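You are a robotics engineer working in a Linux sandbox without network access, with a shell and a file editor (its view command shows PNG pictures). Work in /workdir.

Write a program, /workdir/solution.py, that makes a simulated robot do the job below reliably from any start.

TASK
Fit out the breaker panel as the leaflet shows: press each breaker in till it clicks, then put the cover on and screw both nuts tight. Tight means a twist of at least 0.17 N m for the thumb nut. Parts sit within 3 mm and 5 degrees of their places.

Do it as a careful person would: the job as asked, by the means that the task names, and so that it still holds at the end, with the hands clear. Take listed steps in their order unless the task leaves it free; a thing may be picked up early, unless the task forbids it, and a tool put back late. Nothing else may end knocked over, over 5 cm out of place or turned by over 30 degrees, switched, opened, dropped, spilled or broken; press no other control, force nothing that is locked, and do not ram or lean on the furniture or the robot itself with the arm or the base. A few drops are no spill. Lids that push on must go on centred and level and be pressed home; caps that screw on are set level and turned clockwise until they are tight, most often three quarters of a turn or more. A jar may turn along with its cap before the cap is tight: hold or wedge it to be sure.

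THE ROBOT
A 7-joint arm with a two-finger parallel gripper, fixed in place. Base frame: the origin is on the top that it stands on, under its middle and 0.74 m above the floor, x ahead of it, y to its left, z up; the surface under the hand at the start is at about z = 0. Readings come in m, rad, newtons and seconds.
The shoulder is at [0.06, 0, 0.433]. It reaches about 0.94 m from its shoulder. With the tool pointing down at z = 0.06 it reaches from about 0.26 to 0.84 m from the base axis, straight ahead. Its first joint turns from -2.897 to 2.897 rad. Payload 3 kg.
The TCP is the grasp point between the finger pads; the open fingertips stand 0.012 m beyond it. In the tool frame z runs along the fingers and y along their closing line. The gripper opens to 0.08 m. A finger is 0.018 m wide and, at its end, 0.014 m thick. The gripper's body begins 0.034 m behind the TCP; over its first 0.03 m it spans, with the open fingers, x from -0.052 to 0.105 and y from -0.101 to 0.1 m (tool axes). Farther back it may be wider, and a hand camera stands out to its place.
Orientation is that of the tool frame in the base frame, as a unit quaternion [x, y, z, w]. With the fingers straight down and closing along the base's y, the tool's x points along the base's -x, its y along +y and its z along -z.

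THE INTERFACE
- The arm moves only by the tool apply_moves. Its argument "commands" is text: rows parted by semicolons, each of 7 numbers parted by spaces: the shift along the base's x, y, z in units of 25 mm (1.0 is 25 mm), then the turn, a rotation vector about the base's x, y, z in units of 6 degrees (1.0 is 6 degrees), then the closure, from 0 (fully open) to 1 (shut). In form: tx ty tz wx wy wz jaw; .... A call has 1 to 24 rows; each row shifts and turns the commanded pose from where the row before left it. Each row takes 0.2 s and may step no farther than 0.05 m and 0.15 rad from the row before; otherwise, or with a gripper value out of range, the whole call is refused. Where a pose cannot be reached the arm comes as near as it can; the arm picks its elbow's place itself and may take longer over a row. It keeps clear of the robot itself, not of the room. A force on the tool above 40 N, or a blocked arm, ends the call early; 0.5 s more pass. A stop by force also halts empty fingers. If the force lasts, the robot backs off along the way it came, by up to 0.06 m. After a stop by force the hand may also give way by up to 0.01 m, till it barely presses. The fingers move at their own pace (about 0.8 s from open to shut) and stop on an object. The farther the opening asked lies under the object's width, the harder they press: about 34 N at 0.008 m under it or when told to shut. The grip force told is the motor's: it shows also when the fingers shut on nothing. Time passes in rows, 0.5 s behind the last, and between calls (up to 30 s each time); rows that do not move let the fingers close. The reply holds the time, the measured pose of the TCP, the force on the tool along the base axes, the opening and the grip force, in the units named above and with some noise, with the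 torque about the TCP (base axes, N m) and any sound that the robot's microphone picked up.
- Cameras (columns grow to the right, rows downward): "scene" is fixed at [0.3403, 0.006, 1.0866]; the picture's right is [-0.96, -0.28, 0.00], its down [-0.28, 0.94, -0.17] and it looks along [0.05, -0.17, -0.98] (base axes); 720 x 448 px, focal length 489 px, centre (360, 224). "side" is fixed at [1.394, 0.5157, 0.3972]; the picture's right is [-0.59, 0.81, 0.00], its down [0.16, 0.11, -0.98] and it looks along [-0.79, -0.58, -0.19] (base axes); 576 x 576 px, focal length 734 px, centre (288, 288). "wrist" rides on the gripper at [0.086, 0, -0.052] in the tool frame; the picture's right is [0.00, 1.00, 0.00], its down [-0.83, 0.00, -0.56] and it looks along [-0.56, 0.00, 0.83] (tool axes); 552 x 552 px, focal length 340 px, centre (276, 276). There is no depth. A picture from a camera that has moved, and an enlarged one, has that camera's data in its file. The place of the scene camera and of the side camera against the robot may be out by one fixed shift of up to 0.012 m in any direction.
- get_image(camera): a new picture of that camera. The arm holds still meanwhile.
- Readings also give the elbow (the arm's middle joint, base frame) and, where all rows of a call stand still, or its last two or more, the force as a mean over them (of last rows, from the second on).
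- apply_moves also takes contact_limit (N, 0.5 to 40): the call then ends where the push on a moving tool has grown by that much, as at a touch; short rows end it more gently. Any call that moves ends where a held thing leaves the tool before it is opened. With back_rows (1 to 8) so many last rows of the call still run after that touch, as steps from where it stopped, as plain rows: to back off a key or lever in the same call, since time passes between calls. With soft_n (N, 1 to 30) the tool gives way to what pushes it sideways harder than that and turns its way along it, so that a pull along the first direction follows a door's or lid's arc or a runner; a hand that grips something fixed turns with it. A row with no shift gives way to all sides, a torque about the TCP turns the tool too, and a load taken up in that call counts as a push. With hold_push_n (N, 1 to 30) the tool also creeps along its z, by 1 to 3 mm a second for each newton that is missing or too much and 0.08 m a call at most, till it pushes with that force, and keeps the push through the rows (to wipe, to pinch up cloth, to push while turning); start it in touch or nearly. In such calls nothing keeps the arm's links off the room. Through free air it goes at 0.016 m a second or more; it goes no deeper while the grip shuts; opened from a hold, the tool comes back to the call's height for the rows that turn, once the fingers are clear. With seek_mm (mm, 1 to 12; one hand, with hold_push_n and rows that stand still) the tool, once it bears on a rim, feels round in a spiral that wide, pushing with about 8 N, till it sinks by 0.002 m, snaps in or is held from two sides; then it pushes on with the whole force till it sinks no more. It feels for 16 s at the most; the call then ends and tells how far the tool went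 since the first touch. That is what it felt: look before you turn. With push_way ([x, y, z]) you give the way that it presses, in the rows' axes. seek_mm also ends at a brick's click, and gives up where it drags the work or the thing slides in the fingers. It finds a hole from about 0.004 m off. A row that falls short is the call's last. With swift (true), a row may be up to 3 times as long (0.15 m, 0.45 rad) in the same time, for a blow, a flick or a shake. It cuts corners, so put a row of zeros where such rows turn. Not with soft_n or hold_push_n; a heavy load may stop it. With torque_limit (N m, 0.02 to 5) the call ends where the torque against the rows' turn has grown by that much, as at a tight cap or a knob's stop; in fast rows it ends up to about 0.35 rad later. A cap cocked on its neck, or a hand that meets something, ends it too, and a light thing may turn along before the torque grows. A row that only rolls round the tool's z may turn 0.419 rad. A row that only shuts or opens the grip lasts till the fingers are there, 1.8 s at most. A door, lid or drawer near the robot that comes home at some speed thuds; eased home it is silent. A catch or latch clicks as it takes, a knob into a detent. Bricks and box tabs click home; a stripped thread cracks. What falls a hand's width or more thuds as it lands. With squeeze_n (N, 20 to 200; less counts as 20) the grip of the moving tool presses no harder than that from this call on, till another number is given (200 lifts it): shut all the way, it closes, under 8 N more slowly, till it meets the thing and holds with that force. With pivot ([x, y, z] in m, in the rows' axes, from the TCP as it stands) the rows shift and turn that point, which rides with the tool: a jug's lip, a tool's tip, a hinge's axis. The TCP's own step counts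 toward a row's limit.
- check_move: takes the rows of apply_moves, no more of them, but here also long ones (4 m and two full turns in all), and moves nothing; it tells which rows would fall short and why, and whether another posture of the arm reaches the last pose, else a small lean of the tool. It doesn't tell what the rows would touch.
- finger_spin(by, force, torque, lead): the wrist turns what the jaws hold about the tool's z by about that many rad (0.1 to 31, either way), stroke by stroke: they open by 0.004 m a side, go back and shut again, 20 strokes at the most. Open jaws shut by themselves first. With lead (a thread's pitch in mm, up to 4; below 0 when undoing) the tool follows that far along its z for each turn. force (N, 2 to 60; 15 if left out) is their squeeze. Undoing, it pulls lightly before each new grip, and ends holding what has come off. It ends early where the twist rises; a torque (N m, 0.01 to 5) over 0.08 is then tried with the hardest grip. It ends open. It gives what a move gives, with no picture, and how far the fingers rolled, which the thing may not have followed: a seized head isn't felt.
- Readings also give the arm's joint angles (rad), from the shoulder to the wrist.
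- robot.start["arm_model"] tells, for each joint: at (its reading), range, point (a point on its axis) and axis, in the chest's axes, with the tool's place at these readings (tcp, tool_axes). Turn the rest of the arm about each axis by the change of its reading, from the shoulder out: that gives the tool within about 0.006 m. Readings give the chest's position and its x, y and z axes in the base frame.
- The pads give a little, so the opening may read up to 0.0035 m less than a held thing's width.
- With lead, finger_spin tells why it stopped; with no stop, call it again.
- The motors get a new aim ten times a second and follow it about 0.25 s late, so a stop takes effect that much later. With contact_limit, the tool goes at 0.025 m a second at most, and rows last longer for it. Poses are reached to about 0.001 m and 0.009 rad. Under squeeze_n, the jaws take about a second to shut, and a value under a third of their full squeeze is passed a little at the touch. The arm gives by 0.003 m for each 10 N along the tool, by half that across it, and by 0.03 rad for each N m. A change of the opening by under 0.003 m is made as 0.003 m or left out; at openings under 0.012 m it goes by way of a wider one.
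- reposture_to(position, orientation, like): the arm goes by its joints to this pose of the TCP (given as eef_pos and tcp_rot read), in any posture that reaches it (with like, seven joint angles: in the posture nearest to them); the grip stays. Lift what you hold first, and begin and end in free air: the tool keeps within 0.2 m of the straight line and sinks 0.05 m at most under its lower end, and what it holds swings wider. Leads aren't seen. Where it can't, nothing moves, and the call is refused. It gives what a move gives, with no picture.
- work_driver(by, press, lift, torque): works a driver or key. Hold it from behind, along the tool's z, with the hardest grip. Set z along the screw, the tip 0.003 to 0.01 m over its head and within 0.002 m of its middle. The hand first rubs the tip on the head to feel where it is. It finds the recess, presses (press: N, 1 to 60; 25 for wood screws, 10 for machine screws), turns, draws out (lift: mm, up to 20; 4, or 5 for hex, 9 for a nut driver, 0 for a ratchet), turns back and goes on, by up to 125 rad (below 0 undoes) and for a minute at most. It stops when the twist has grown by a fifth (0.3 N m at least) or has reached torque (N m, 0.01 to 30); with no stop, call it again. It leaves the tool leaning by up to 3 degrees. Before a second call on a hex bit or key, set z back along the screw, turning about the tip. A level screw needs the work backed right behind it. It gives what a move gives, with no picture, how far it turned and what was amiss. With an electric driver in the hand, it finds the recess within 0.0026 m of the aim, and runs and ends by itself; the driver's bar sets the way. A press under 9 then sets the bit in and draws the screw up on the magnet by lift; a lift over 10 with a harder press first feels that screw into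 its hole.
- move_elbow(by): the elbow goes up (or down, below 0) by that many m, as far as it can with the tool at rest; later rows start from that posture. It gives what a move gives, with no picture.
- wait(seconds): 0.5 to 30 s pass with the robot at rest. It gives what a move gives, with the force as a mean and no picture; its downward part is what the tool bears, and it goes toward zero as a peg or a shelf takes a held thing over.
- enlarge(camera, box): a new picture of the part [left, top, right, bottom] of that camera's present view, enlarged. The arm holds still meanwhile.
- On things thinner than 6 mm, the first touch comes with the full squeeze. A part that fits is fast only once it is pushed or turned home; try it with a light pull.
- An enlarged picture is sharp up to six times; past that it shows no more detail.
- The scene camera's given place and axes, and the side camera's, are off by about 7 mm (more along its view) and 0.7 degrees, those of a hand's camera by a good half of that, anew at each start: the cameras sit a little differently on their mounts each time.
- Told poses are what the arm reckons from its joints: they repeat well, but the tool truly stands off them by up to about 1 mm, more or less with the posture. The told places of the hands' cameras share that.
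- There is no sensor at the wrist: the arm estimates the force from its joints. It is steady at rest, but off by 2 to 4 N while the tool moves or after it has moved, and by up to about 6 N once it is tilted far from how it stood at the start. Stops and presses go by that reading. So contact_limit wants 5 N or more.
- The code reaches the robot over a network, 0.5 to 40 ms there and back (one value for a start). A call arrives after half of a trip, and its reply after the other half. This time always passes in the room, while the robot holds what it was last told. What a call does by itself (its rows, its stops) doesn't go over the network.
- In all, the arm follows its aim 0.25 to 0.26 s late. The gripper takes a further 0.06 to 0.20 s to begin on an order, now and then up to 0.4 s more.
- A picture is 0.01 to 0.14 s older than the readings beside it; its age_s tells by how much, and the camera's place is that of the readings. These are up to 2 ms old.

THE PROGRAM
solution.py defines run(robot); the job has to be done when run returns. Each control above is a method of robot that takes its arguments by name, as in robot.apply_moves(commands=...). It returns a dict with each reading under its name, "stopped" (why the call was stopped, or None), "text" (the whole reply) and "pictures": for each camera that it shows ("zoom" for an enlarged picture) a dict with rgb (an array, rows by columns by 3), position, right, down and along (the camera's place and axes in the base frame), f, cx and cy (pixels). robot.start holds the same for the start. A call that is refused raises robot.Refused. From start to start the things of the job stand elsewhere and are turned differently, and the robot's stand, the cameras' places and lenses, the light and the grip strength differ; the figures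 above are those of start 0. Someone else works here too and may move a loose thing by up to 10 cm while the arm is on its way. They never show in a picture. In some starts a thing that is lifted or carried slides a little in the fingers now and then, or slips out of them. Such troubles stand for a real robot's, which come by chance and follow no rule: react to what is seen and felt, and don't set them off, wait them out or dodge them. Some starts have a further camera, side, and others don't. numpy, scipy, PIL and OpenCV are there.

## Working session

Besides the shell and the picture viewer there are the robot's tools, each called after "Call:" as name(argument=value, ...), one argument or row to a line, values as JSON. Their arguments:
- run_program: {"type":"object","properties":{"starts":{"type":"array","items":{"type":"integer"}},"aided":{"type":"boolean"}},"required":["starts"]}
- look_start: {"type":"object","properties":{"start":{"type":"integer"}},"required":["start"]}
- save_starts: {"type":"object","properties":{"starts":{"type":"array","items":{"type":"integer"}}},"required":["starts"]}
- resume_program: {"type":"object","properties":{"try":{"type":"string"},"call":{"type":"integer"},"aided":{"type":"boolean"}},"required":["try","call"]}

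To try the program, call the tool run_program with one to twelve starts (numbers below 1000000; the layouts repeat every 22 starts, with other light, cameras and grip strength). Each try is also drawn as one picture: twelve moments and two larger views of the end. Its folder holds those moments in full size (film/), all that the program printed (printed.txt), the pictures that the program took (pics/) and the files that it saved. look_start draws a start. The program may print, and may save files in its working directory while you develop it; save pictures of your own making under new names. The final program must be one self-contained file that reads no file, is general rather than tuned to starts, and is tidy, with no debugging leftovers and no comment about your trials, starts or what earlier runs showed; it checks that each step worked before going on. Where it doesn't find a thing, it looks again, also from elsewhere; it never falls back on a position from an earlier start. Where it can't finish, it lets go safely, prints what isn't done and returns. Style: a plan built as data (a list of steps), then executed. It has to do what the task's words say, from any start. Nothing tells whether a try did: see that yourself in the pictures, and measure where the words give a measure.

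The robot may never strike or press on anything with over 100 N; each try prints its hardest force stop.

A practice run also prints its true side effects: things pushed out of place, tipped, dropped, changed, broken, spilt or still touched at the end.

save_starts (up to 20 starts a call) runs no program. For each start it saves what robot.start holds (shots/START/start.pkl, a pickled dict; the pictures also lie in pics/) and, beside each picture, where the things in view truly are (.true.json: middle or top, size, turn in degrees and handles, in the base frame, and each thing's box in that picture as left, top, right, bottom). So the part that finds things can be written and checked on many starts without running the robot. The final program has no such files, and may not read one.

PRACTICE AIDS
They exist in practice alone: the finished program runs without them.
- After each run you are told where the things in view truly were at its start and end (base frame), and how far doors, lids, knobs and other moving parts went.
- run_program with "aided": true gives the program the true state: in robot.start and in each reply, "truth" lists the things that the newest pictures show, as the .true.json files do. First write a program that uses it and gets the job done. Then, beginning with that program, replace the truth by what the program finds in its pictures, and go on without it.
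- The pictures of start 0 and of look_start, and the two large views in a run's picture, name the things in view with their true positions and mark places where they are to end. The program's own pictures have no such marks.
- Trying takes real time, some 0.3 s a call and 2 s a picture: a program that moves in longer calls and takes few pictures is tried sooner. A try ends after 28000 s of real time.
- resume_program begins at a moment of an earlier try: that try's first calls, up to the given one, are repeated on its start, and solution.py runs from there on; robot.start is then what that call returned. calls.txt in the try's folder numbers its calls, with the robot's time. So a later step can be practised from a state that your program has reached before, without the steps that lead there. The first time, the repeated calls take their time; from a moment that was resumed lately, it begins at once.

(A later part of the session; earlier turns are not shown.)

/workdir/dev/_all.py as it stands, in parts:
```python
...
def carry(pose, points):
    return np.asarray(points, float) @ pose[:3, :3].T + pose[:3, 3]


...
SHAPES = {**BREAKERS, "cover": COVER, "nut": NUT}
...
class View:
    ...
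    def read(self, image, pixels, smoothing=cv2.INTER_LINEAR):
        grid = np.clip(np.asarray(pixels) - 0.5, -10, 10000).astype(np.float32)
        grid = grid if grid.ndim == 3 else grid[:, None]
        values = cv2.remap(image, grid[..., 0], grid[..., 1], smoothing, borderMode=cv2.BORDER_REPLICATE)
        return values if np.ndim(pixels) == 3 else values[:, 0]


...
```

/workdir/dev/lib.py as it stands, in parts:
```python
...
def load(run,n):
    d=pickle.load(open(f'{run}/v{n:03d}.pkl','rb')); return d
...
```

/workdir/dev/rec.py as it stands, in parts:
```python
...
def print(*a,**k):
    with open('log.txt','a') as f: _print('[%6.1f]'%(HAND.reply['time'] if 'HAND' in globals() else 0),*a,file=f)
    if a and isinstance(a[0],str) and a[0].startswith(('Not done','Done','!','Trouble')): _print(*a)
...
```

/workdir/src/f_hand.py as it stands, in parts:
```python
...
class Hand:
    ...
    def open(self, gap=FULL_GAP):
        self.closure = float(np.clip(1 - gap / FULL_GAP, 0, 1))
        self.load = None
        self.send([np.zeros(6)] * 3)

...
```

Call:
run_program(
  starts=[0,1,11,3,4,5],
  aided=true,
)

```text
start 0: the program ran to its end; ended at 1172 s after 535 calls; force stops 0; side effects: none; picture: runs/028_start0/film.png
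truly, at the start (base frame, m): panel cover middle [0.116, -0.302, 0.03], turned 111.0 degrees; red double breaker middle [0.435, -0.098, 0.025], turned 114.0 degrees; green breaker middle [0.465, -0.404, 0.037], turned -79.0 degrees; blue breaker middle [0.68, -0.471, 0.012], turned 77.0 degrees; green breaker middle [0.687, -0.188, 0.012], turned 42.0 degrees; yellow double breaker middle [0.567, -0.052, 0.025], turned 170.0 degrees; blue breaker middle [0.32, -0.094, 0.012], turned -50.0 degrees; thumb nut middle [0.583, -0.321, 0.007], turned 131.0 degrees; thumb nut middle [0.593, -0.146, 0.007], turned 66.0 degrees; cover rest middle [0.116, -0.302, 0.009], turned -159.0 degrees; blue knob middle [-0.065, -0.365, 0.019], turned 0.0 degrees; blue cartridge middle [-0.065, -0.275, 0.027], turned -110.0 degrees; panel leaflet middle [0.382, -0.565, 0.133], turned 179.0 degrees; red knob middle [-0.15, -0.365, 0.019], turned 0.0 degrees; red cartridge middle [-0.14, -0.275, 0.027], turned -160.0 degrees; bonnet nut middle [-0.065, -0.19, 0.006], turned 0.0 degrees
truly, at the end (base frame, m): panel cover middle [0.351, -0.296, 0.079], turned -180.0 degrees; red double breaker middle [0.426, -0.295, 0.051], turned 180.0 degrees; green breaker middle [0.388, -0.295, 0.051], turned 180.0 degrees; blue breaker middle [0.261, -0.295, 0.051], turned 180.0 degrees; green breaker middle [0.337, -0.295, 0.051], turned 180.0 degrees; yellow double breaker middle [0.299, -0.295, 0.051], turned -180.0 degrees; blue breaker middle [0.363, -0.295, 0.051], turned 180.0 degrees; thumb nut middle [0.43, -0.234, 0.076], turned 121.0 degrees; thumb nut middle [0.3, -0.356, 0.076], turned 21.0 degrees; panel leaflet middle [0.382, -0.565, 0.133], turned 179.0 degrees; cover rest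 middle [0.116, -0.302, 0.009], turned -159.0 degrees; blue knob middle [-0.065, -0.365, 0.019], turned 0.0 degrees; blue cartridge middle [-0.065, -0.275, 0.027], turned -110.0 degrees; bonnet nut middle [-0.065, -0.19, 0.006], turned 0.0 degrees
Trouble with the cover: it does not sit in its place.
Done: the panel is fitted out.

start 1: the program ran to its end; ended at 1227 s after 546 calls; force stops 0; side effects: none; picture: runs/028_start1/film.png
truly, at the start (base frame, m): panel cover middle [0.379, 0.111, 0.03], turned 117.0 degrees; red double breaker middle [0.811, 0.402, 0.025], turned 83.0 degrees; green breaker middle [0.74, 0.162, 0.012], turned -41.0 degrees; blue breaker middle [0.455, 0.379, 0.012], turned 126.0 degrees; green breaker middle [0.531, 0.291, 0.037], turned -67.0 degrees; yellow double breaker middle [0.736, 0.327, 0.025], turned -126.0 degrees; blue breaker middle [0.644, 0.524, 0.012], turned 65.0 degrees; thumb nut middle [0.67, 0.302, 0.007], turned -161.0 degrees; thumb nut middle [0.629, 0.388, 0.007], turned -148.0 degrees; cover rest middle [0.379, 0.111, 0.009], turned -153.0 degrees; bonnet nut middle [0.23, -0.039, 0.006], turned 45.0 degrees
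truly, at the end (base frame, m): panel cover middle [0.599, 0.181, 0.079], turned -135.0 degrees; red double breaker middle [0.651, 0.234, 0.051], turned -135.0 degrees; green breaker middle [0.589, 0.171, 0.051], turned -135.0 degrees; blue breaker middle [0.607, 0.189, 0.051], turned -135.0 degrees; green breaker middle [0.624, 0.207, 0.051], turned -135.0 degrees; yellow double breaker middle [0.562, 0.144, 0.051], turned -135.0 degrees; blue breaker middle [0.535, 0.117, 0.051], turned -135.0 degrees; thumb nut middle [0.605, 0.102, 0.076], turned 125.0 degrees; thumb nut middle [0.611, 0.28, 0.076], turned -177.0 degrees; panel leaflet middle [0.791, -0.013, 0.133], turned -135.0 degrees; cover rest middle [0.378, 0.112, 0.009], turned -153.0 degrees; blue knob middle [0.354, -0.163, 0.019], turned 45.0 degrees; blue cartridge middle [0.29, -0.099, 0.027], turned -65.0 degrees; bonnet nut middle [0.23, -0.039, 0.006], turned 45.0 degrees
Done: the panel is fitted out.

start 11: the program ran to its end; ended at 892 s after 505 calls; force stops 0; side effects: none; picture: runs/028_start11/film.png
truly, at the start (base frame, m): panel cover middle [0.26, -0.024, 0.03], turned -175.0 degrees; red double breaker middle [0.146, 0.436, 0.025], turned -87.0 degrees; green breaker middle [0.378, 0.508, 0.012], turned -135.0 degrees; blue breaker middle [0.042, 0.528, 0.012], turned 9.0 degrees; green breaker middle [0.199, 0.596, 0.012], turned 13.0 degrees; yellow double breaker middle [0.119, 0.308, 0.025], turned 31.0 degrees; blue breaker middle [0.26, 0.479, 0.012], turned 11.0 degrees; thumb nut middle [0.394, 0.409, 0.007], turned 180.0 degrees; thumb nut middle [0.409, 0.117, 0.007], turned 77.0 degrees; panel leaflet middle [0.556, 0.241, 0.133],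 turned -92.0 degrees
truly, at the end (base frame, m): panel cover middle [0.26, -0.024, 0.03], turned -175.0 degrees; red double breaker middle [0.295, 0.326, 0.051], turned -90.0 degrees; green breaker middle [0.061, 0.544, 0.012], turned -131.0 degrees; blue breaker middle [0.295, 0.263, 0.051], turned -90.0 degrees; green breaker middle [0.295, 0.288, 0.051], turned -90.0 degrees; yellow double breaker middle [0.119, 0.308, 0.025], turned 31.0 degrees; blue breaker middle [0.235, 0.472, 0.012], turned 31.0 degrees; thumb nut middle [0.394, 0.409, 0.007], turned 180.0 degrees
Trouble with the green breaker in slot 3: the green part has fallen.
Trouble with the green breaker in slot 5: the green part has fallen.
Trouble with the green breaker in slot 5: the green part has fallen.
Trouble with the green breaker in slot 5: the green part has fallen.
Trouble with the green breaker in slot 5: the green part offers no grip within reach.
Trouble with the green breaker in slot 5: the green part offers no grip within reach.
Trouble with the green breaker in slot 5: the green part offers no grip within reach.
Trouble with the green breaker in slot 5: the green part offers no grip within reach.
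Trouble with the green breaker in slot 5: the green part offers no grip within reach.
Not done: the green breaker in slot 5, the yellow breaker in slots 6 and 7, the blue breaker in slot 8, the cover, the front nut, the back nut.

start 3: the program ran to its end; ended at 1061 s after 447 calls; force stops 0; side effects: none; picture: runs/028_start3/film.png
truly, at the start (base frame, m): panel cover middle [0.049, -0.298, 0.03], turned 113.0 degrees; red double breaker middle [0.617, -0.34, 0.025], turned -9.0 degrees; green breaker middle [0.392, -0.018, 0.012], turned 20.0 degrees; blue breaker middle [0.616, -0.19, 0.012], turned -173.0 degrees; green breaker middle [0.442, -0.131, 0.012], turned 87.0 degrees; yellow double breaker middle [0.239, -0.096, 0.025], turned -64.0 degrees; blue breaker middle [0.491, -0.283, 0.012], turned 43.0 degrees; thumb nut middle [0.564, -0.045, 0.007], turned 28.0 degrees; thumb nut middle [0.507, -0.381, 0.007], turned -104.0 degrees
truly, at the end (base frame, m): panel cover middle [0.3, -0.296, 0.079], turned -180.0 degrees; red double breaker middle [0.376, -0.295, 0.051], turned 180.0 degrees; green breaker middle [0.287, -0.295, 0.051], turned 180.0 degrees; blue breaker middle [0.211, -0.295, 0.051], turned 180.0 degrees; green breaker middle [0.338, -0.295, 0.051], turned -180.0 degrees; yellow double breaker middle [0.249, -0.295, 0.051], turned 180.0 degrees; blue breaker middle [0.313, -0.295, 0.051], turned 180.0 degrees; thumb nut middle [0.25, -0.356, 0.076], turned -50.0 degrees; thumb nut middle [0.38, -0.234, 0.076], turned -142.0 degrees; panel leaflet middle [0.311, -0.557, 0.133], turned 179.0 degrees; cover rest middle [0.049, -0.299, 0.009], turned -157.0 degrees; blue knob middle [-0.115, -0.365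, 0.019], turned 0.0 degrees; blue cartridge middle [-0.115, -0.275, 0.027], turned -110.0 degrees; bonnet nut middle [-0.115, -0.19, 0.006], turned 0.0 degrees
Done: the panel is fitted out.

start 4: the program ran to its end; ended at 1436 s after 636 calls; force stops 2, the hardest at 40 N; side effects: none; picture: runs/028_start4/film.png
truly, at the start (base frame, m): panel cover middle [0.258, 0.062, 0.03], turned 143.0 degrees; red double breaker middle [0.69, 0.363, 0.025], turned -23.0 degrees; green breaker middle [0.757, 0.254, 0.012], turned -114.0 degrees; blue breaker middle [0.437, 0.403, 0.012], turned -126.0 degrees; green breaker middle [0.598, 0.511, 0.012], turned 66.0 degrees; yellow double breaker middle [0.555, 0.377, 0.025], turned -109.0 degrees; blue breaker middle [0.847, 0.301, 0.012], turned 67.0 degrees; thumb nut middle [0.526, 0.578, 0.007], turned -24.0 degrees; thumb nut middle [0.404, 0.294, 0.007], turned 153.0 degrees; panel leaflet middle [0.608, -0.043, 0.133], turned -146.0 degrees; cover rest middle [0.258, 0.062, 0.009], turned -127.0 degrees; blue cartridge middle [0.219, -0.099, 0.027], turned -65.0 degrees
truly, at the end (base frame, m): panel cover middle [0.527, 0.18, 0.079], turned -135.0 degrees; red double breaker middle [0.581, 0.234, 0.051], turned -135.0 degrees; green breaker middle [0.554, 0.207, 0.051], turned -135.0 degrees; blue breaker middle [0.536, 0.189, 0.051], turned -135.0 degrees; green breaker middle [0.518, 0.171, 0.051], turned -135.0 degrees; yellow double breaker middle [0.491, 0.144, 0.051], turned -135.0 degrees; blue breaker middle [0.464, 0.117, 0.051], turned -135.0 degrees; thumb nut middle [0.535, 0.102, 0.076], turned -90.0 degrees; thumb nut middle [0.54, 0.28, 0.076], turned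 123.0 degrees; panel leaflet middle [0.608, -0.043, 0.133], turned -146.0 degrees; cover rest middle [0.258, 0.062, 0.009], turned -127.0 degrees; blue knob middle [0.283, -0.163, 0.019], turned 45.0 degrees; blue cartridge middle [0.219, -0.099, 0.027], turned -65.0 degrees; bonnet nut middle [0.159, -0.039, 0.006], turned 45.0 degrees
Trouble with the red breaker in slots 1 and 2: the red part has fallen.
Trouble with the green breaker in slot 3: the green part has fallen.
Trouble with the blue breaker in slot 4: the blue part has fallen.
Trouble with the yellow breaker in slots 6 and 7: the yellow part has fallen.
Trouble with the blue breaker in slot 8: the blue part has fallen.
Trouble with the blue breaker in slot 8: the blue part has fallen.
Done: the panel is fitted out.

start 5: the program ran to its end; ended at 1118 s after 462 calls; force stops 0; side effects: none; picture: runs/028_start5/film.png
truly, at the start (base frame, m): panel cover middle [0.313, 0.008, 0.03], turned 139.0 degrees; red double breaker middle [0.712, 0.347, 0.025], turned -64.0 degrees; green breaker middle [0.422, 0.161, 0.037], turned -34.0 degrees; blue breaker middle [0.831, 0.276, 0.012], turned 136.0 degrees; green breaker middle [0.496, 0.487, 0.012], turned 66.0 degrees; yellow double breaker middle [0.593, 0.287, 0.025], turned 21.0 degrees; blue breaker middle [0.635, 0.433, 0.012], turned 165.0 degrees; thumb nut middle [0.487, 0.312, 0.007], turned -88.0 degrees; thumb nut middle [0.668, 0.108, 0.007], turned 69.0 degrees; cover rest middle [0.313, 0.008, 0.009], turned -131.0 degrees
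truly, at the end (base frame, m): panel cover middle [0.528, 0.11, 0.079], turned -135.0 degrees; red double breaker middle [0.581, 0.163, 0.051], turned -135.0 degrees; green breaker middle [0.554, 0.136, 0.051], turned -135.0 degrees; blue breaker middle [0.464, 0.047, 0.051], turned -135.0 degrees; green breaker middle [0.518, 0.101, 0.051], turned -135.0 degrees; yellow double breaker middle [0.491, 0.074, 0.051], turned -135.0 degrees; blue breaker middle [0.536, 0.118, 0.051], turned -135.0 degrees; thumb nut middle [0.54, 0.209, 0.076], turned -114.0 degrees; thumb nut middle [0.535, 0.031, 0.076], turned -1.0 degrees; panel leaflet middle [0.736, -0.041, 0.133], turned -140.0 degrees; cover rest middle [0.314, 0.008, 0.009], turned -131.0 degrees; blue knob middle [0.283, -0.233, 0.019], turned 45.0 degrees; blue cartridge middle [0.219, -0.17, 0.027], turned -65.0 degrees; bonnet nut middle [0.159, -0.11, 0.006], turned 45.0 degrees
Done: the panel is fitted out.
```

```bash
cd /workdir && python3 dev/sumlog.py 028 170
```

```text
== 028_start0 18 picks
[ 501.1]   slid? 0.612 0.817 [ 0.86 -0.41  0.7  -4.81  0.25  0.35]
[ 501.1]   in hand v 67 0.817 343 [ 0.86 -0.41  0.7  -4.81  0.25  0.35] gap 0.044 [-1.3 -0.3 -2.2]
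[ 539.8]   in hand v 71 0.909 105 [-3.    0.47  1.43  0.26 -0.12  0.09] gap 0.044 [-1.6 -0.2  0.3]
[ 582.1]   in hand v 77 0.589 321 [ 0.05 -0.03 -0.01 -0.01 -0.11 -0.04] gap 0.044 [ 0.2  0.2 -0.5]
[ 584.0]    [apply_moves t=585.8] heard: snap | stopped in row 6: the force on the tool changed by as much as was asked; the commanded pose now lies on the row's line, as
[ 610.1]   slid? 0.759 0.932 [ 0.98  1.63 -2.8   0.13  1.94  0.09]
[ 610.1]   in hand v 80 0.932 236 [ 0.98  1.63 -2.8   0.13  1.94  0.09] gap 0.04 [-1.6  0.8 -3. ]
[ 686.7]   laid 16.723 [-1.7 -0.2 -1. ]
[ 692.9] after cover v 93 0.371 377 [ 2.04  5.69 -2.01  1.72  1.45  0.32]
[ 707.1] Trouble with the cover: it does not sit in its place.
[ 982.5]   nut touch 10.807 [-1.6  1.1  2. ] [  0.29   0.11 -10.81   0.06   0.18  -0.01]
[ 989.4]   nut sought 6.707 [-0.2 -1.1  2.7] [ 0.38  0.5  -6.7   0.06  0.18  0.07]
== 028_start1 20 picks
[ 117.0]   slid? 0.705 0.864 [ 0.02 -0.09 -0.4  -0.46 -0.76 -0.21]
[ 186.0]   in hand v 36 0.61 328 [-0.35 -0.1   0.31 -0.07  0.11 -0.04] gap 0.043 [ 0.3  0.  -1.5]
[ 312.7]   slid? 0.269 0.842 [-0.67  0.22 -2.37 -0.14 -0.5  -0.06]
[ 312.7]   in hand v 50 0.842 288 [-0.67  0.22 -2.37 -0.14 -0.5  -0.06] gap 0.043 [ 0.3 -1.4 -1.3]
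[ 360.6]   slid? 0.63 0.731 [-0.87  0.22  0.92  0.43  0.18 -0.19]
[ 517.3]   slid? 0.443 0.904 [-0.51  0.35 -1.11 -0.27 -1.34  0.39]
[ 551.7]   in hand v 77 0.679 320 [-1.85  0.24  1.54 -0.26 -0.53  0.11] gap 0.043 [-1.2 -1.2 -2.6]
[ 596.8]   in hand v 82 0.88 230 [ 1.76  0.29 -0.69 -0.03 -0.88  0.25] gap 0.076 [-1.6  0.8 -1. ]
[ 678.4]   in hand v 92 0.557 288 [-0.23 -0.13  0.36 -0.14  0.19 -0.04] gap 0.043 [-0.2 -1.5 -1.2]
[ 742.0]   in hand v 100 0.976 58 [-0.09  0.3  -1.62  0.17 -0.08  0.  ] gap 0.024 [-0.4 -1.6 -0.3]
[ 750.1]   nut touch 10.027 [-0.8 -1.6  0.8] [  0.69  -0.5  -10.03   0.15  -0.07  -0.17]
[ 758.1]   nut sought 5.227 [-0.7 -1.5  0.7] [-2.18  0.92 -5.23  0.05 -0.01 -0.26]
[ 951.0]   hover v 107 False 0.878 [0. 0. 0. 0. 0. 0.]
[ 998.6]   in hand v 116 0.972 65 [-1.82  0.21  2.39  0.17  0.66  0.03] gap 0.024 [ 1.3 -0.4 -0.1]
[1023.4]   in hand v 120 0.983 60 [-1.3   0.21  2.   -0.04 -0.41 -0.02] gap 0.024 [-0.4 -1.3 -0.3]
[1225.3] after nut v 126 0.905 49 [ 0.47  1.03 -2.09 -0.    0.   -0.  ]
== 028_start3 17 picks
[  74.4]   hover v 19 False 0.883 [0. 0. 0. 0. 0. 0.]
[ 173.0]   slid? 0.541 0.979 [-3.29 -0.34  1.03 -0.11 -0.43 -0.17]
[ 173.0]   in hand v 31 0.979 103 [-3.29 -0.34  1.03 -0.11 -0.43 -0.17] gap 0.044 [ 0.2 -1.1 -1.7]
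[ 182.2]   in hand v 32 0.962 106 [ 2.6   0.36 -2.26  0.12  0.41  0.17] gap 0.044 [ 0.6  1.  -0.6]
[ 272.6]   stands v 42 False 0.682 [0. 0. 0. 0. 0. 0.]
[ 287.1]   slid? 0.328 0.826 [-0.83  0.08 -1.85 -0.01  0.22 -0.12]
[ 287.1]   in hand v 44 0.826 318 [-0.83  0.08 -1.85 -0.01  0.22 -0.12] gap 0.044 [ 1.5 -0.5 -1.5]
[ 363.0]   in hand v 53 0.838 325 [ 1.69  0.07 -0.75 -0.3  -0.29  0.09] gap 0.044 [ 1.1 -1.  -1.8]
[ 527.8]   in hand v 71 0.972 104 [-2.54  0.68  1.12  0.43 -0.44 -0.06] gap 0.044 [ 1.7 -0.8 -3.4]
[ 558.7]   in hand v 75 0.831 323 [ 0.8   0.05 -1.83 -0.01 -0.09  0.23] gap 0.044 [ 0.7 -1.2 -1.6]
[ 874.1]   nut touch 10.395 [ 0.7 -0.5  0.5] [ -0.59  -0.24 -10.39  -0.06   0.03  -0.03]
[ 880.4]   nut sought 6.495 [ 1.  -0.4  2.4] [-0.46  0.38 -6.49 -0.11  0.13  0.17]
== 028_start4 25 picks
[ 132.6]    [reposture_to t=135.7] stopped: the held thing left the tool; the commanded pose is now the measured one STOPPED [-0.9, 1.3, 0.6]
[ 136.8] Trouble with the red breaker in slots 1 and 2: the red part has fallen.
[ 239.6]   slid? 0.577 0.954 [ 0.16  0.16  1.25 -0.06 -4.09 -0.3 ]
[ 239.6]   in hand v 40 0.954 429 [ 0.16  0.16  1.25 -0.06 -4.09 -0.3 ] gap 0.075 [2.  1.2 1.2]
[ 268.9]    [apply_moves t=270.1] stopped in row 3: the force on the tool passed its limit at 40 N (the readings are from after the stop); the commanded pose is now the m
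[ 270.1]    [wait t=270.8] stopped: the force on the tool passed its limit at 40 N (the readings are from after the stop); the commanded pose is now the measured one STOP
[ 270.8] Trouble with the green breaker in slot 3: the green part has fallen.
[ 407.8]    [reposture_to t=409.8] stopped: the held thing left the tool; the commanded pose is now the measured one STOPPED [-2.2, 0.3, -0.6]
[ 410.9] Trouble with the blue breaker in slot 4: the blue part has fallen.
[ 459.4]   in hand v 64 0.966 149 [-2.2  -0.54  1.87 -0.35 -0.76 -0.2 ] gap 0.043 [-2.4 -2.   0.8]
[ 494.8]   slid? 0.403 0.749 [ 0.19  0.05  6.78  0.03  0.03 -0.08]
[ 494.8]   in hand v 69 0.749 289 [ 0.19  0.05  6.78  0.03  0.03 -0.08] gap 0.043 [-0.3  0.2  0.1]
[ 674.1]    [reposture_to t=676.8] stopped: the held thing left the tool; the commanded pose is now the measured one STOPPED [-1.3, -0.2, 0.0]
[ 677.9] Trouble with the yellow breaker in slots 6 and 7: the yellow part has fallen.
[ 798.8]    [apply_moves t=800.4] stopped in row 6: the held thing left the tool; the commanded pose is now the measured one STOPPED [-1.0, -0.6, 2.4]
[ 801.5] Trouble with the blue breaker in slot 8: the blue part has fallen.
[ 853.3]    [apply_moves t=855.0] stopped in row 7: the held thing left the tool; the commanded pose is now the measured one STOPPED [-1.6, -0.8, 1.1]
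[ 856.1] Trouble with the blue breaker in slot 8: the blue part has fallen.
== 028_start5 16 picks
[ 559.5]   in hand v 78 0.552 313 [ 0.24  0.07 -0.06 -0.14  0.04 -0.31] gap 0.044 [-1.  -1.4 -2. ]
[ 640.9]   nut touch 9.505 [-0.8 -0.9  0.1] [ 0.31  0.38 -9.51  0.07 -0.05 -0.03]
[ 647.3]   nut sought 5.505 [-0.4 -0.7  1. ] [-0.57  0.56 -5.5   0.07 -0.05 -0.03]
== 028_start11 13 picks
[ 236.8]    [reposture_to t=239.2] stopped: the held thing left the tool; the commanded pose is now the measured one STOPPED [-0.3, 1.5, -0.2]
[ 240.4] Trouble with the green breaker in slot 3: the green part has fallen.
[ 291.3]   slid? 0.488 0.988 [-2.06  0.    1.59 -0.02 -4.08  0.02]
[ 291.3]   in hand v 48 0.988 424 [-2.06  0.    1.59 -0.02 -4.08  0.02] gap 0.076 [-1.9  0.6 -0.7]
[ 361.8]   slid? 0.179 0.681 [  5.89  -1.31 -10.29  -1.31  -2.44  -0.08]
[ 361.8]   in hand v 56 0.681 208 [  5.89  -1.31 -10.29  -1.31  -2.44  -0.08] gap 0.043 [ 1.6  0.2 -4.1]
[ 368.2]   slid? 0.075 0.562 [-7.51 -0.67  2.9   0.29 13.14 -0.77]
[ 368.2]   in hand v 57 0.562 184 [-7.51 -0.67  2.9   0.29 13.14 -0.77] gap 0.043 [ 0.8  4.  -1.4]
[ 448.9]    [reposture_to t=450.6] stopped: the held thing left the tool; the commanded pose is now the measured one STOPPED [0.7, 1.5, -1.3]
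[ 451.7] Trouble with the green breaker in slot 5: the green part has fallen.
[ 572.5]   slid? 0.353 0.848 [ -1.13  -0.34  -3.12  -0.46 -10.02   0.94]
[ 572.5]   in hand v 88 0.848 429 [ -1.13  -0.34  -3.12  -0.46 -10.02   0.94] gap 0.076 [ 1.4  1.4 -4.3]
[ 577.2]   in hand v 89 0.158 424 [0.31 0.19 0.03 0.21 0.17 0.04] gap 0.071 [-1.9  1.5 -1.2]
[ 579.7] Trouble with the green breaker in slot 5: the green part has fallen.
[ 621.4]    [reposture_to t=624.0] stopped: the held thing left the tool; the commanded pose is now the measured one STOPPED [2.7, 0.6, -2.3]
[ 625.1] Trouble with the green breaker in slot 5: the green part has fallen.
[ 654.2] Trouble with the green breaker in slot 5: the green part offers no grip within reach.
[ 679.0] Trouble with the green breaker in slot 5: the green part offers no grip within reach.
[ 701.5] Trouble with the green breaker in slot 5: the green part offers no grip within reach.
[ 856.1] Trouble with the green breaker in slot 5: the green part offers no grip within reach.
[ 880.0] Trouble with the green breaker in slot 5: the green part offers no grip within reach.
[ 892.4] Not done: the green breaker in slot 5, the yellow breaker in slots 6 and 7, the blue breaker in slot 8, the cover, the front nut, the back nut.
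```

```bash
cd /workdir && awk '$0 ~ /^\[ *(3[4-9][0-9]|[4-8][0-9][0-9])\./' runs/028_start11/log.txt | cut -c1-200 | head -120
```

```text
[ 342.9] after green v 54 0.824 243 [-0.12  0.01 -0.02 -0.    0.09 -0.2 ]
[ 342.9] grips for seat [np.float64(0.23), np.float64(0.82)] 2
[ 342.9] pick blue w 0.044 lean 30.074 cost 1.385 play 0.014 roll 0.0 at [0.0418 0.5274 0.0125] 
[ 353.0]   hover v 55 True 0.924 [0. 0. 0. 0. 0. 0.]
[ 359.6]   shut 0.044 36.6 [-1.2  3.2  0.1] [-0.31 -0.07 -0.33 -0.03 -0.09 -0.28]
[ 361.8]   slid? 0.179 0.681 [  5.89  -1.31 -10.29  -1.31  -2.44  -0.08]
[ 361.8]   in hand v 56 0.681 208 [  5.89  -1.31 -10.29  -1.31  -2.44  -0.08] gap 0.043 [ 1.6  0.2 -4.1]
[ 368.2]   slid? 0.075 0.562 [-7.51 -0.67  2.9   0.29 13.14 -0.77]
[ 368.2]   in hand v 57 0.562 184 [-7.51 -0.67  2.9   0.29 13.14 -0.77] gap 0.043 [ 0.8  4.  -1.4]
[ 370.2]    [apply_moves t=373.4] stopped in row 13: the force on the tool changed by as much as was asked; the commanded pose now lies on the row's line, as far along as the tool got STOPPED [1.6, 3.
[ 374.6]    [apply_moves t=375.7] stopped in row 3: the force on the tool changed by as much as was asked; the commanded pose now lies on the row's line, as far along as the tool got STOPPED [2.2, 3.1
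[ 376.9]   put [-0.1969  1.2123  7.5743] [ 1.1  4.6 -0.4]
[ 381.1]   stands v 59 True 0.709 [-14.79   1.19  -0.38  -0.09   0.15   0.78]
[ 381.1] pick blue w 0.044 lean 0.171 cost 0.236 play 0.014 roll 0.0 at [0.0336 0.5336 0.0376] 
[ 388.7]   hover v 60 True 0.735 [ 0.42  0.26 -0.78 -0.02  0.04 -0.06]
[ 395.4]   shut 0.044 36.8 [-0.7  0.3  0.5] [-0.18 -1.05 -0.41 -0.07 -0.37 -0.05]
[ 397.6]   in hand v 61 0.796 293 [-0.49 -0.32 -0.23  0.12  0.31 -0.08] gap 0.044 [ 1.2  0.8 -4.7]
[ 406.1]   in hand v 62 0.748 293 [-0.16 -0.01  0.23  0.04  0.11 -0.01] gap 0.044 [ 1.9  0.4 -4. ]
[ 406.1]   panel 0.977 557 [-0.45 -0.07  0.01 -0.01  0.01  0.  ]
[ 411.6]   in hand v 63 0.822 293 [ 0.21 -0.04 -0.16 -0.03 -0.16 -0.02] gap 0.044 [-0.2  1.8 -1.8]
[ 411.6]   panel 0.956 479 [-0.48  0.34  0.09 -0.01  0.03 -0.04]
[ 413.3]    [apply_moves t=415.1] stopped in row 6: the force on the tool changed by as much as was asked; the commanded pose now lies on the row's line, as far along as the tool got STOPPED [0.1, 3.4
[ 416.2]   touch 1.119 [-0.1  3.3 -0.8]
[ 420.9]    [apply_moves t=421.9] heard: snap  [0.1, -3.3, 24.7]
[ 421.9]   pressed True 0.219 [ 0.1 -3.3 24.7]
[ 428.5] after blue v 64 0.894 243 [-0.77  0.25 -0.29  0.09  0.38 -0.14]
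[ 428.5] grips for seat [np.float64(0.37), np.float64(0.68)] 2
[ 428.5] pick green w 0.065 lean 0.067 cost 0.839 play 0.014 roll 0.0 at [0.3769 0.5102 0.0138] 
[ 439.7]   hover v 65 True 0.823 [-1.12 -1.79 -0.14 -0.42  0.    0.06]
[ 446.7]   shut 0.065 37.2 [-0.5  0.8  0.3] [-0.46  0.17 -0.8  -0.47 -0.01 -0.02]
[ 448.9]   in hand v 66 0.87 324 [-0.01 -0.31  0.54  0.39 -0.27  0.15] gap 0.065 [ 1.3  0.3 -5.3]
[ 448.9]    [reposture_to t=450.6] stopped: the held thing left the tool; the commanded pose is now the measured one STOPPED [0.7, 1.5, -1.3]
[ 451.7] Trouble with the green breaker in slot 5: the green part has fallen.
[ 469.8]    groups 3 [(3, array([0.265, 0.509, 0.018]))]
[ 469.8]     tumbled 0.886 [0.36, 0.36, 0.29, 0.22, 0.21, 0.21, 0.2, 0.19] 0.83 424
[ 495.8]    groups 4 [(2, array([0.386, 0.723, 0.021]))]
[ 544.2]    groups 3 [(3, array([0.265, 0.508, 0.02 ]))]
[ 544.2]     tumbled 0.828 [0.42, 0.4, 0.24, 0.24, 0.21, 0.2, 0.18, 0.13] 0.493 525
[ 544.2]    made out green 0.425 False [0.2819 0.5179 0.0113] 79.664
[ 544.2] grips for seat [np.float64(0.37), np.float64(0.68)] 2
[ 544.2] pick green w 0.076 lean 19.67 cost 2.33 play 0.014 roll 0.0 at [0.2819 0.5179 0.0113] astray
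[ 563.0]   hover v 87 True 1.0 [0. 0. 0. 0. 0. 0.]
[ 570.3]   shut 0.076 36.5 [ 1.7  0.5 -1.8] [-0.12 -0.08 -0.06  0.05 -0.22 -0.4 ]
[ 572.5]   slid? 0.353 0.848 [ -1.13  -0.34  -3.12  -0.46 -10.02   0.94]
[ 572.5]   in hand v 88 0.848 429 [ -1.13  -0.34  -3.12  -0.46 -10.02   0.94] gap 0.076 [ 1.4  1.4 -4.3]
[ 577.2]   in hand v 89 0.158 424 [0.31 0.19 0.03 0.21 0.17 0.04] gap 0.071 [-1.9  1.5 -1.2]
[ 579.7] Trouble with the green breaker in slot 5: the green part has fallen.
[ 581.0]    [apply_moves t=582.0] stopped in row 2: the force on the tool changed by as much as was asked; the commanded pose now lies on the row's line, as far along as the tool got STOPPED [-1.6, 0.
[ 599.6]    groups 3 [(3, array([0.034, 0.488, 0.056]))]
[ 599.6]     tumbled 0.801 [0.69, 0.69, 0.38, 0.32, 0.26, 0.23, 0.23, 0.22] 0.889 620
[ 599.6]    made out green 0.693 True [0.0335 0.4879 0.0366] 0.001
[ 599.6] grips for seat [np.float64(0.37), np.float64(0.68)] 2
[ 599.6] pick green w 0.044 lean 0.001 cost 0.373 play 0.014 roll 0.0 at [0.0335 0.4879 0.0366] 
[ 612.3]   hover v 94 True 0.706 [-0.12  0.31  0.39 -0.02  0.04  0.1 ]
[ 619.1]   shut 0.044 36.7 [ 0.6 -0.8 -2.8] [-0.35 -0.35  0.   -0.19 -0.11 -0.22]
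[ 621.4]   in hand v 95 0.962 293 [ 0.31 -0.32 -0.32  0.18 -0.07  0.24] gap 0.044 [ 0.8  0.5 -4.8]
[ 621.4]    [reposture_to t=624.0] stopped: the held thing left the tool; the commanded pose is now the measured one STOPPED [2.7, 0.6, -2.3]
[ 625.1] Trouble with the green breaker in slot 5: the green part has fallen.
[ 638.9]    groups 3 [(3, array([0.041, 0.535, 0.016]))]
[ 638.9]     tumbled 0.952 [0.76, 0.76, 0.76, 0.75, 0.33, 0.31, 0.31, 0.3] 0.817 548
[ 638.9]    made out green 0.758 True [0.0607 0.544  0.0126] 89.999
[ 638.9] grips for seat [np.float64(0.37), np.float64(0.68)] 2
[ 638.9] pick green w 0.065 lean 15.0 cost 1.076 play 0.014 roll 0.0 at [0.0607 0.544  0.0126] 
[ 654.2]   hover v 101 True 0.804 [ 0.07 -0.17 -0.43 -0.1   0.    0.04]
[ 654.2] Trouble with the green breaker in slot 5: the green part offers no grip within reach.
[ 679.0]    groups 4 [(3, array([0.04 , 0.536, 0.018]))]
[ 679.0]     tumbled 0.92 [0.67, 0.42, 0.41, 0.35, 0.3, 0.29, 0.28, 0.26] 0.769 350
[ 679.0]    made out green 0.669 True [0.0606 0.5438 0.0121] 89.999
[ 679.0] grips for seat [np.float64(0.37), np.float64(0.68)] 2
[ 679.0] Trouble with the green breaker in slot 5: the green part offers no grip within reach.
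[ 701.5]    groups 3 [(3, array([0.041, 0.535, 0.02 ]))]
[ 701.5]     tumbled 0.907 [0.79, 0.77, 0.56, 0.26, 0.22, 0.22, 0.2, 0.2] 0.847 489
[ 701.5]    made out green 0.786 True [0.0607 0.544  0.0128] 90.0
[ 701.5] grips for seat [np.float64(0.37), np.float64(0.68)] 2
[ 701.5] Trouble with the green breaker in slot 5: the green part offers no grip within reach.
[ 727.0]    groups 3 [(3, array([0.04 , 0.536, 0.018]))]
[ 727.0]     tumbled 0.92 [0.37, 0.32, 0.3, 0.28, 0.27, 0.27, 0.24, 0.23] 0.464 325
[ 747.0]    groups 4 [(3, array([0.415, 0.726, 0.004]))]
[ 781.5]    groups 4 [(2, array([0.383, 0.723, 0.024]))]
[ 818.9]    groups 4 []
[ 831.9] grips for seat [np.float64(0.37), np.float64(0.68)] 2
[ 856.1]    groups 3 [(3, array([0.041, 0.535, 0.018]))]
[ 856.1]     tumbled 0.891 [0.44, 0.4, 0.35, 0.25, 0.22, 0.19, 0.18, 0.17] 0.921 351
[ 856.1]    made out green 0.444 True [0.0607 0.5439 0.0122] 90.0
[ 856.1] Trouble with the green breaker in slot 5: the green part offers no grip within reach.
[ 880.0]    groups 3 [(3, array([0.041, 0.535, 0.019]))]
[ 880.0]     tumbled 0.931 [0.53, 0.38, 0.33, 0.29, 0.29, 0.27, 0.26, 0.24] 0.895 164
[ 880.0]    made out green 0.53 True [0.0607 0.544  0.0119] 90.0
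[ 880.0] grips for seat [np.float64(0.37), np.float64(0.68)] 2
[ 880.0] Trouble with the green breaker in slot 5: the green part offers no grip within reach.
[ 892.4] Not done: the green breaker in slot 5, the yellow breaker in slots 6 and 7, the blue breaker in slot 8, the cover, the front nut, the back nut.
```

View /workdir/runs/028_start11/film.png

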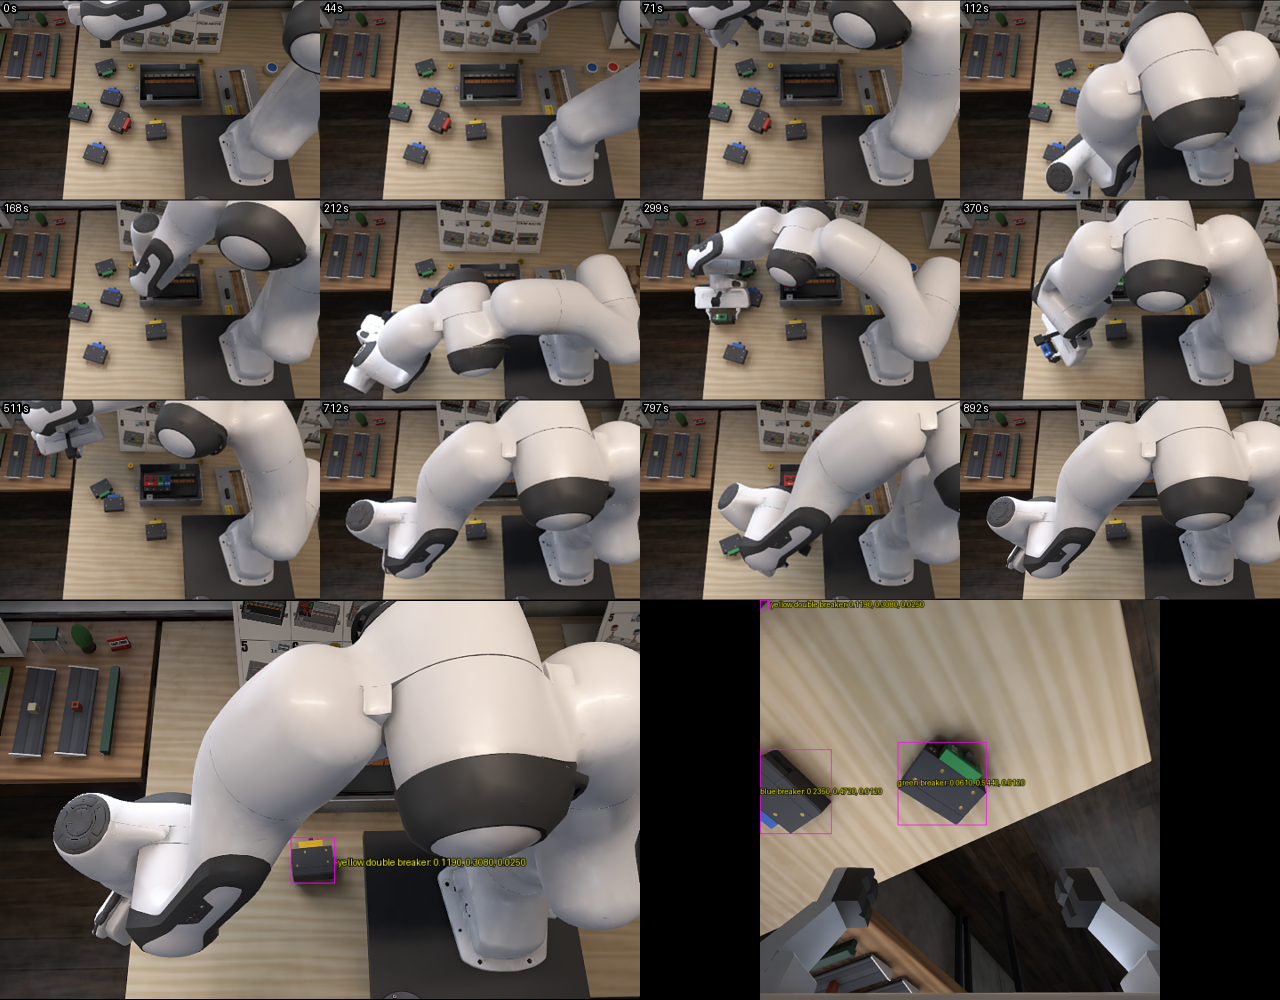

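```bash
cd /workdir && python3 - <<'E'
exec(open('/workdir/dev/lib.py').read())
run='runs/028_start11'
for n in (55,56,57,58,59,66,70,87,88,94,100,101,102,103,106):
    d=load(run,n); print(n,'zoom' if d['picture']['f']>400 else '',[(k,carry(p,SHAPES[k].middle).round(3).tolist()) for k,p,f in d['bench'][2] if not f and k!='cover'])
ims=[cv2.resize(load(run,n)['picture']['rgb'][...,::-1],(400,400)) for n in (55,56,57,68,69,70,87,88,89,100,101,102)]
cv2.imwrite('v/a.png',np.vstack([np.hstack(ims[k:k+4]) for k in (0,4,8)]))
E
```

```text
55  [('green', [0.377, 0.51, 0.014]), ('blue', [0.26, 0.479, 0.012]), ('nut', [0.393, 0.409, 0.007]), ('nut', [0.41, 0.117, 0.008]), ('yellow', [0.119, 0.308, 0.025]), ('blue', [0.042, 0.527, 0.012])]
56  [('green', [0.377, 0.51, 0.014]), ('blue', [0.26, 0.479, 0.012]), ('nut', [0.393, 0.409, 0.007]), ('nut', [0.41, 0.117, 0.008]), ('yellow', [0.119, 0.308, 0.025]), ('blue', [0.042, 0.527, 0.012])]
57  [('green', [0.377, 0.51, 0.014]), ('blue', [0.26, 0.479, 0.012]), ('nut', [0.393, 0.409, 0.007]), ('nut', [0.41, 0.117, 0.008]), ('yellow', [0.119, 0.308, 0.025]), ('blue', [0.042, 0.527, 0.012])]
58  [('green', [0.377, 0.51, 0.014]), ('blue', [0.26, 0.479, 0.012]), ('nut', [0.393, 0.409, 0.007]), ('nut', [0.41, 0.117, 0.008]), ('yellow', [0.119, 0.308, 0.025]), ('blue', [0.04, 0.52, 0.038])]
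59 zoom [('green', [0.377, 0.51, 0.014]), ('blue', [0.26, 0.479, 0.012]), ('nut', [0.393, 0.409, 0.007]), ('nut', [0.41, 0.117, 0.008]), ('yellow', [0.119, 0.308, 0.025]), ('blue', [0.04, 0.52, 0.038])]
66  [('green', [0.378, 0.509, 0.013]), ('blue', [0.26, 0.479, 0.013]), ('nut', [0.394, 0.41, 0.007]), ('nut', [0.41, 0.117, 0.008]), ('yellow', [0.119, 0.308, 0.025])]
70  [('blue', [0.26, 0.479, 0.013]), ('nut', [0.394, 0.41, 0.007]), ('nut', [0.41, 0.117, 0.008]), ('yellow', [0.119, 0.308, 0.025])]
87  [('blue', [0.26, 0.479, 0.013]), ('nut', [0.394, 0.41, 0.007]), ('nut', [0.41, 0.117, 0.008]), ('yellow', [0.119, 0.308, 0.025]), ('green', [0.282, 0.518, 0.011])]
88  [('blue', [0.234, 0.472, 0.012]), ('nut', [0.393, 0.409, 0.007]), ('nut', [0.41, 0.117, 0.008]), ('yellow', [0.119, 0.308, 0.025]), ('green', [0.282, 0.518, 0.011])]
94  [('blue', [0.234, 0.472, 0.012]), ('nut', [0.393, 0.409, 0.007]), ('nut', [0.41, 0.117, 0.008]), ('yellow', [0.119, 0.308, 0.025]), ('green', [0.034, 0.488, 0.037])]
100  [('blue', [0.234, 0.472, 0.012]), ('nut', [0.393, 0.409, 0.007]), ('nut', [0.41, 0.117, 0.008]), ('yellow', [0.119, 0.308, 0.025]), ('green', [0.061, 0.544, 0.013])]
101 zoom [('blue', [0.234, 0.472, 0.012]), ('nut', [0.393, 0.409, 0.007]), ('nut', [0.41, 0.117, 0.008]), ('yellow', [0.119, 0.308, 0.025]), ('green', [0.061, 0.544, 0.013])]
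102  [('nut', [0.393, 0.409, 0.007]), ('nut', [0.41, 0.117, 0.008]), ('yellow', [0.119, 0.308, 0.025]), ('blue', [0.061, 0.544, 0.013])]
103  [('nut', [0.393, 0.409, 0.007]), ('nut', [0.41, 0.117, 0.008]), ('yellow', [0.119, 0.308, 0.025]), ('blue', [0.061, 0.544, 0.013])]
106  [('nut', [0.393, 0.409, 0.007]), ('nut', [0.41, 0.117, 0.008]), ('yellow', [0.119, 0.308, 0.025]), ('blue', [0.061, 0.544, 0.013])]
```

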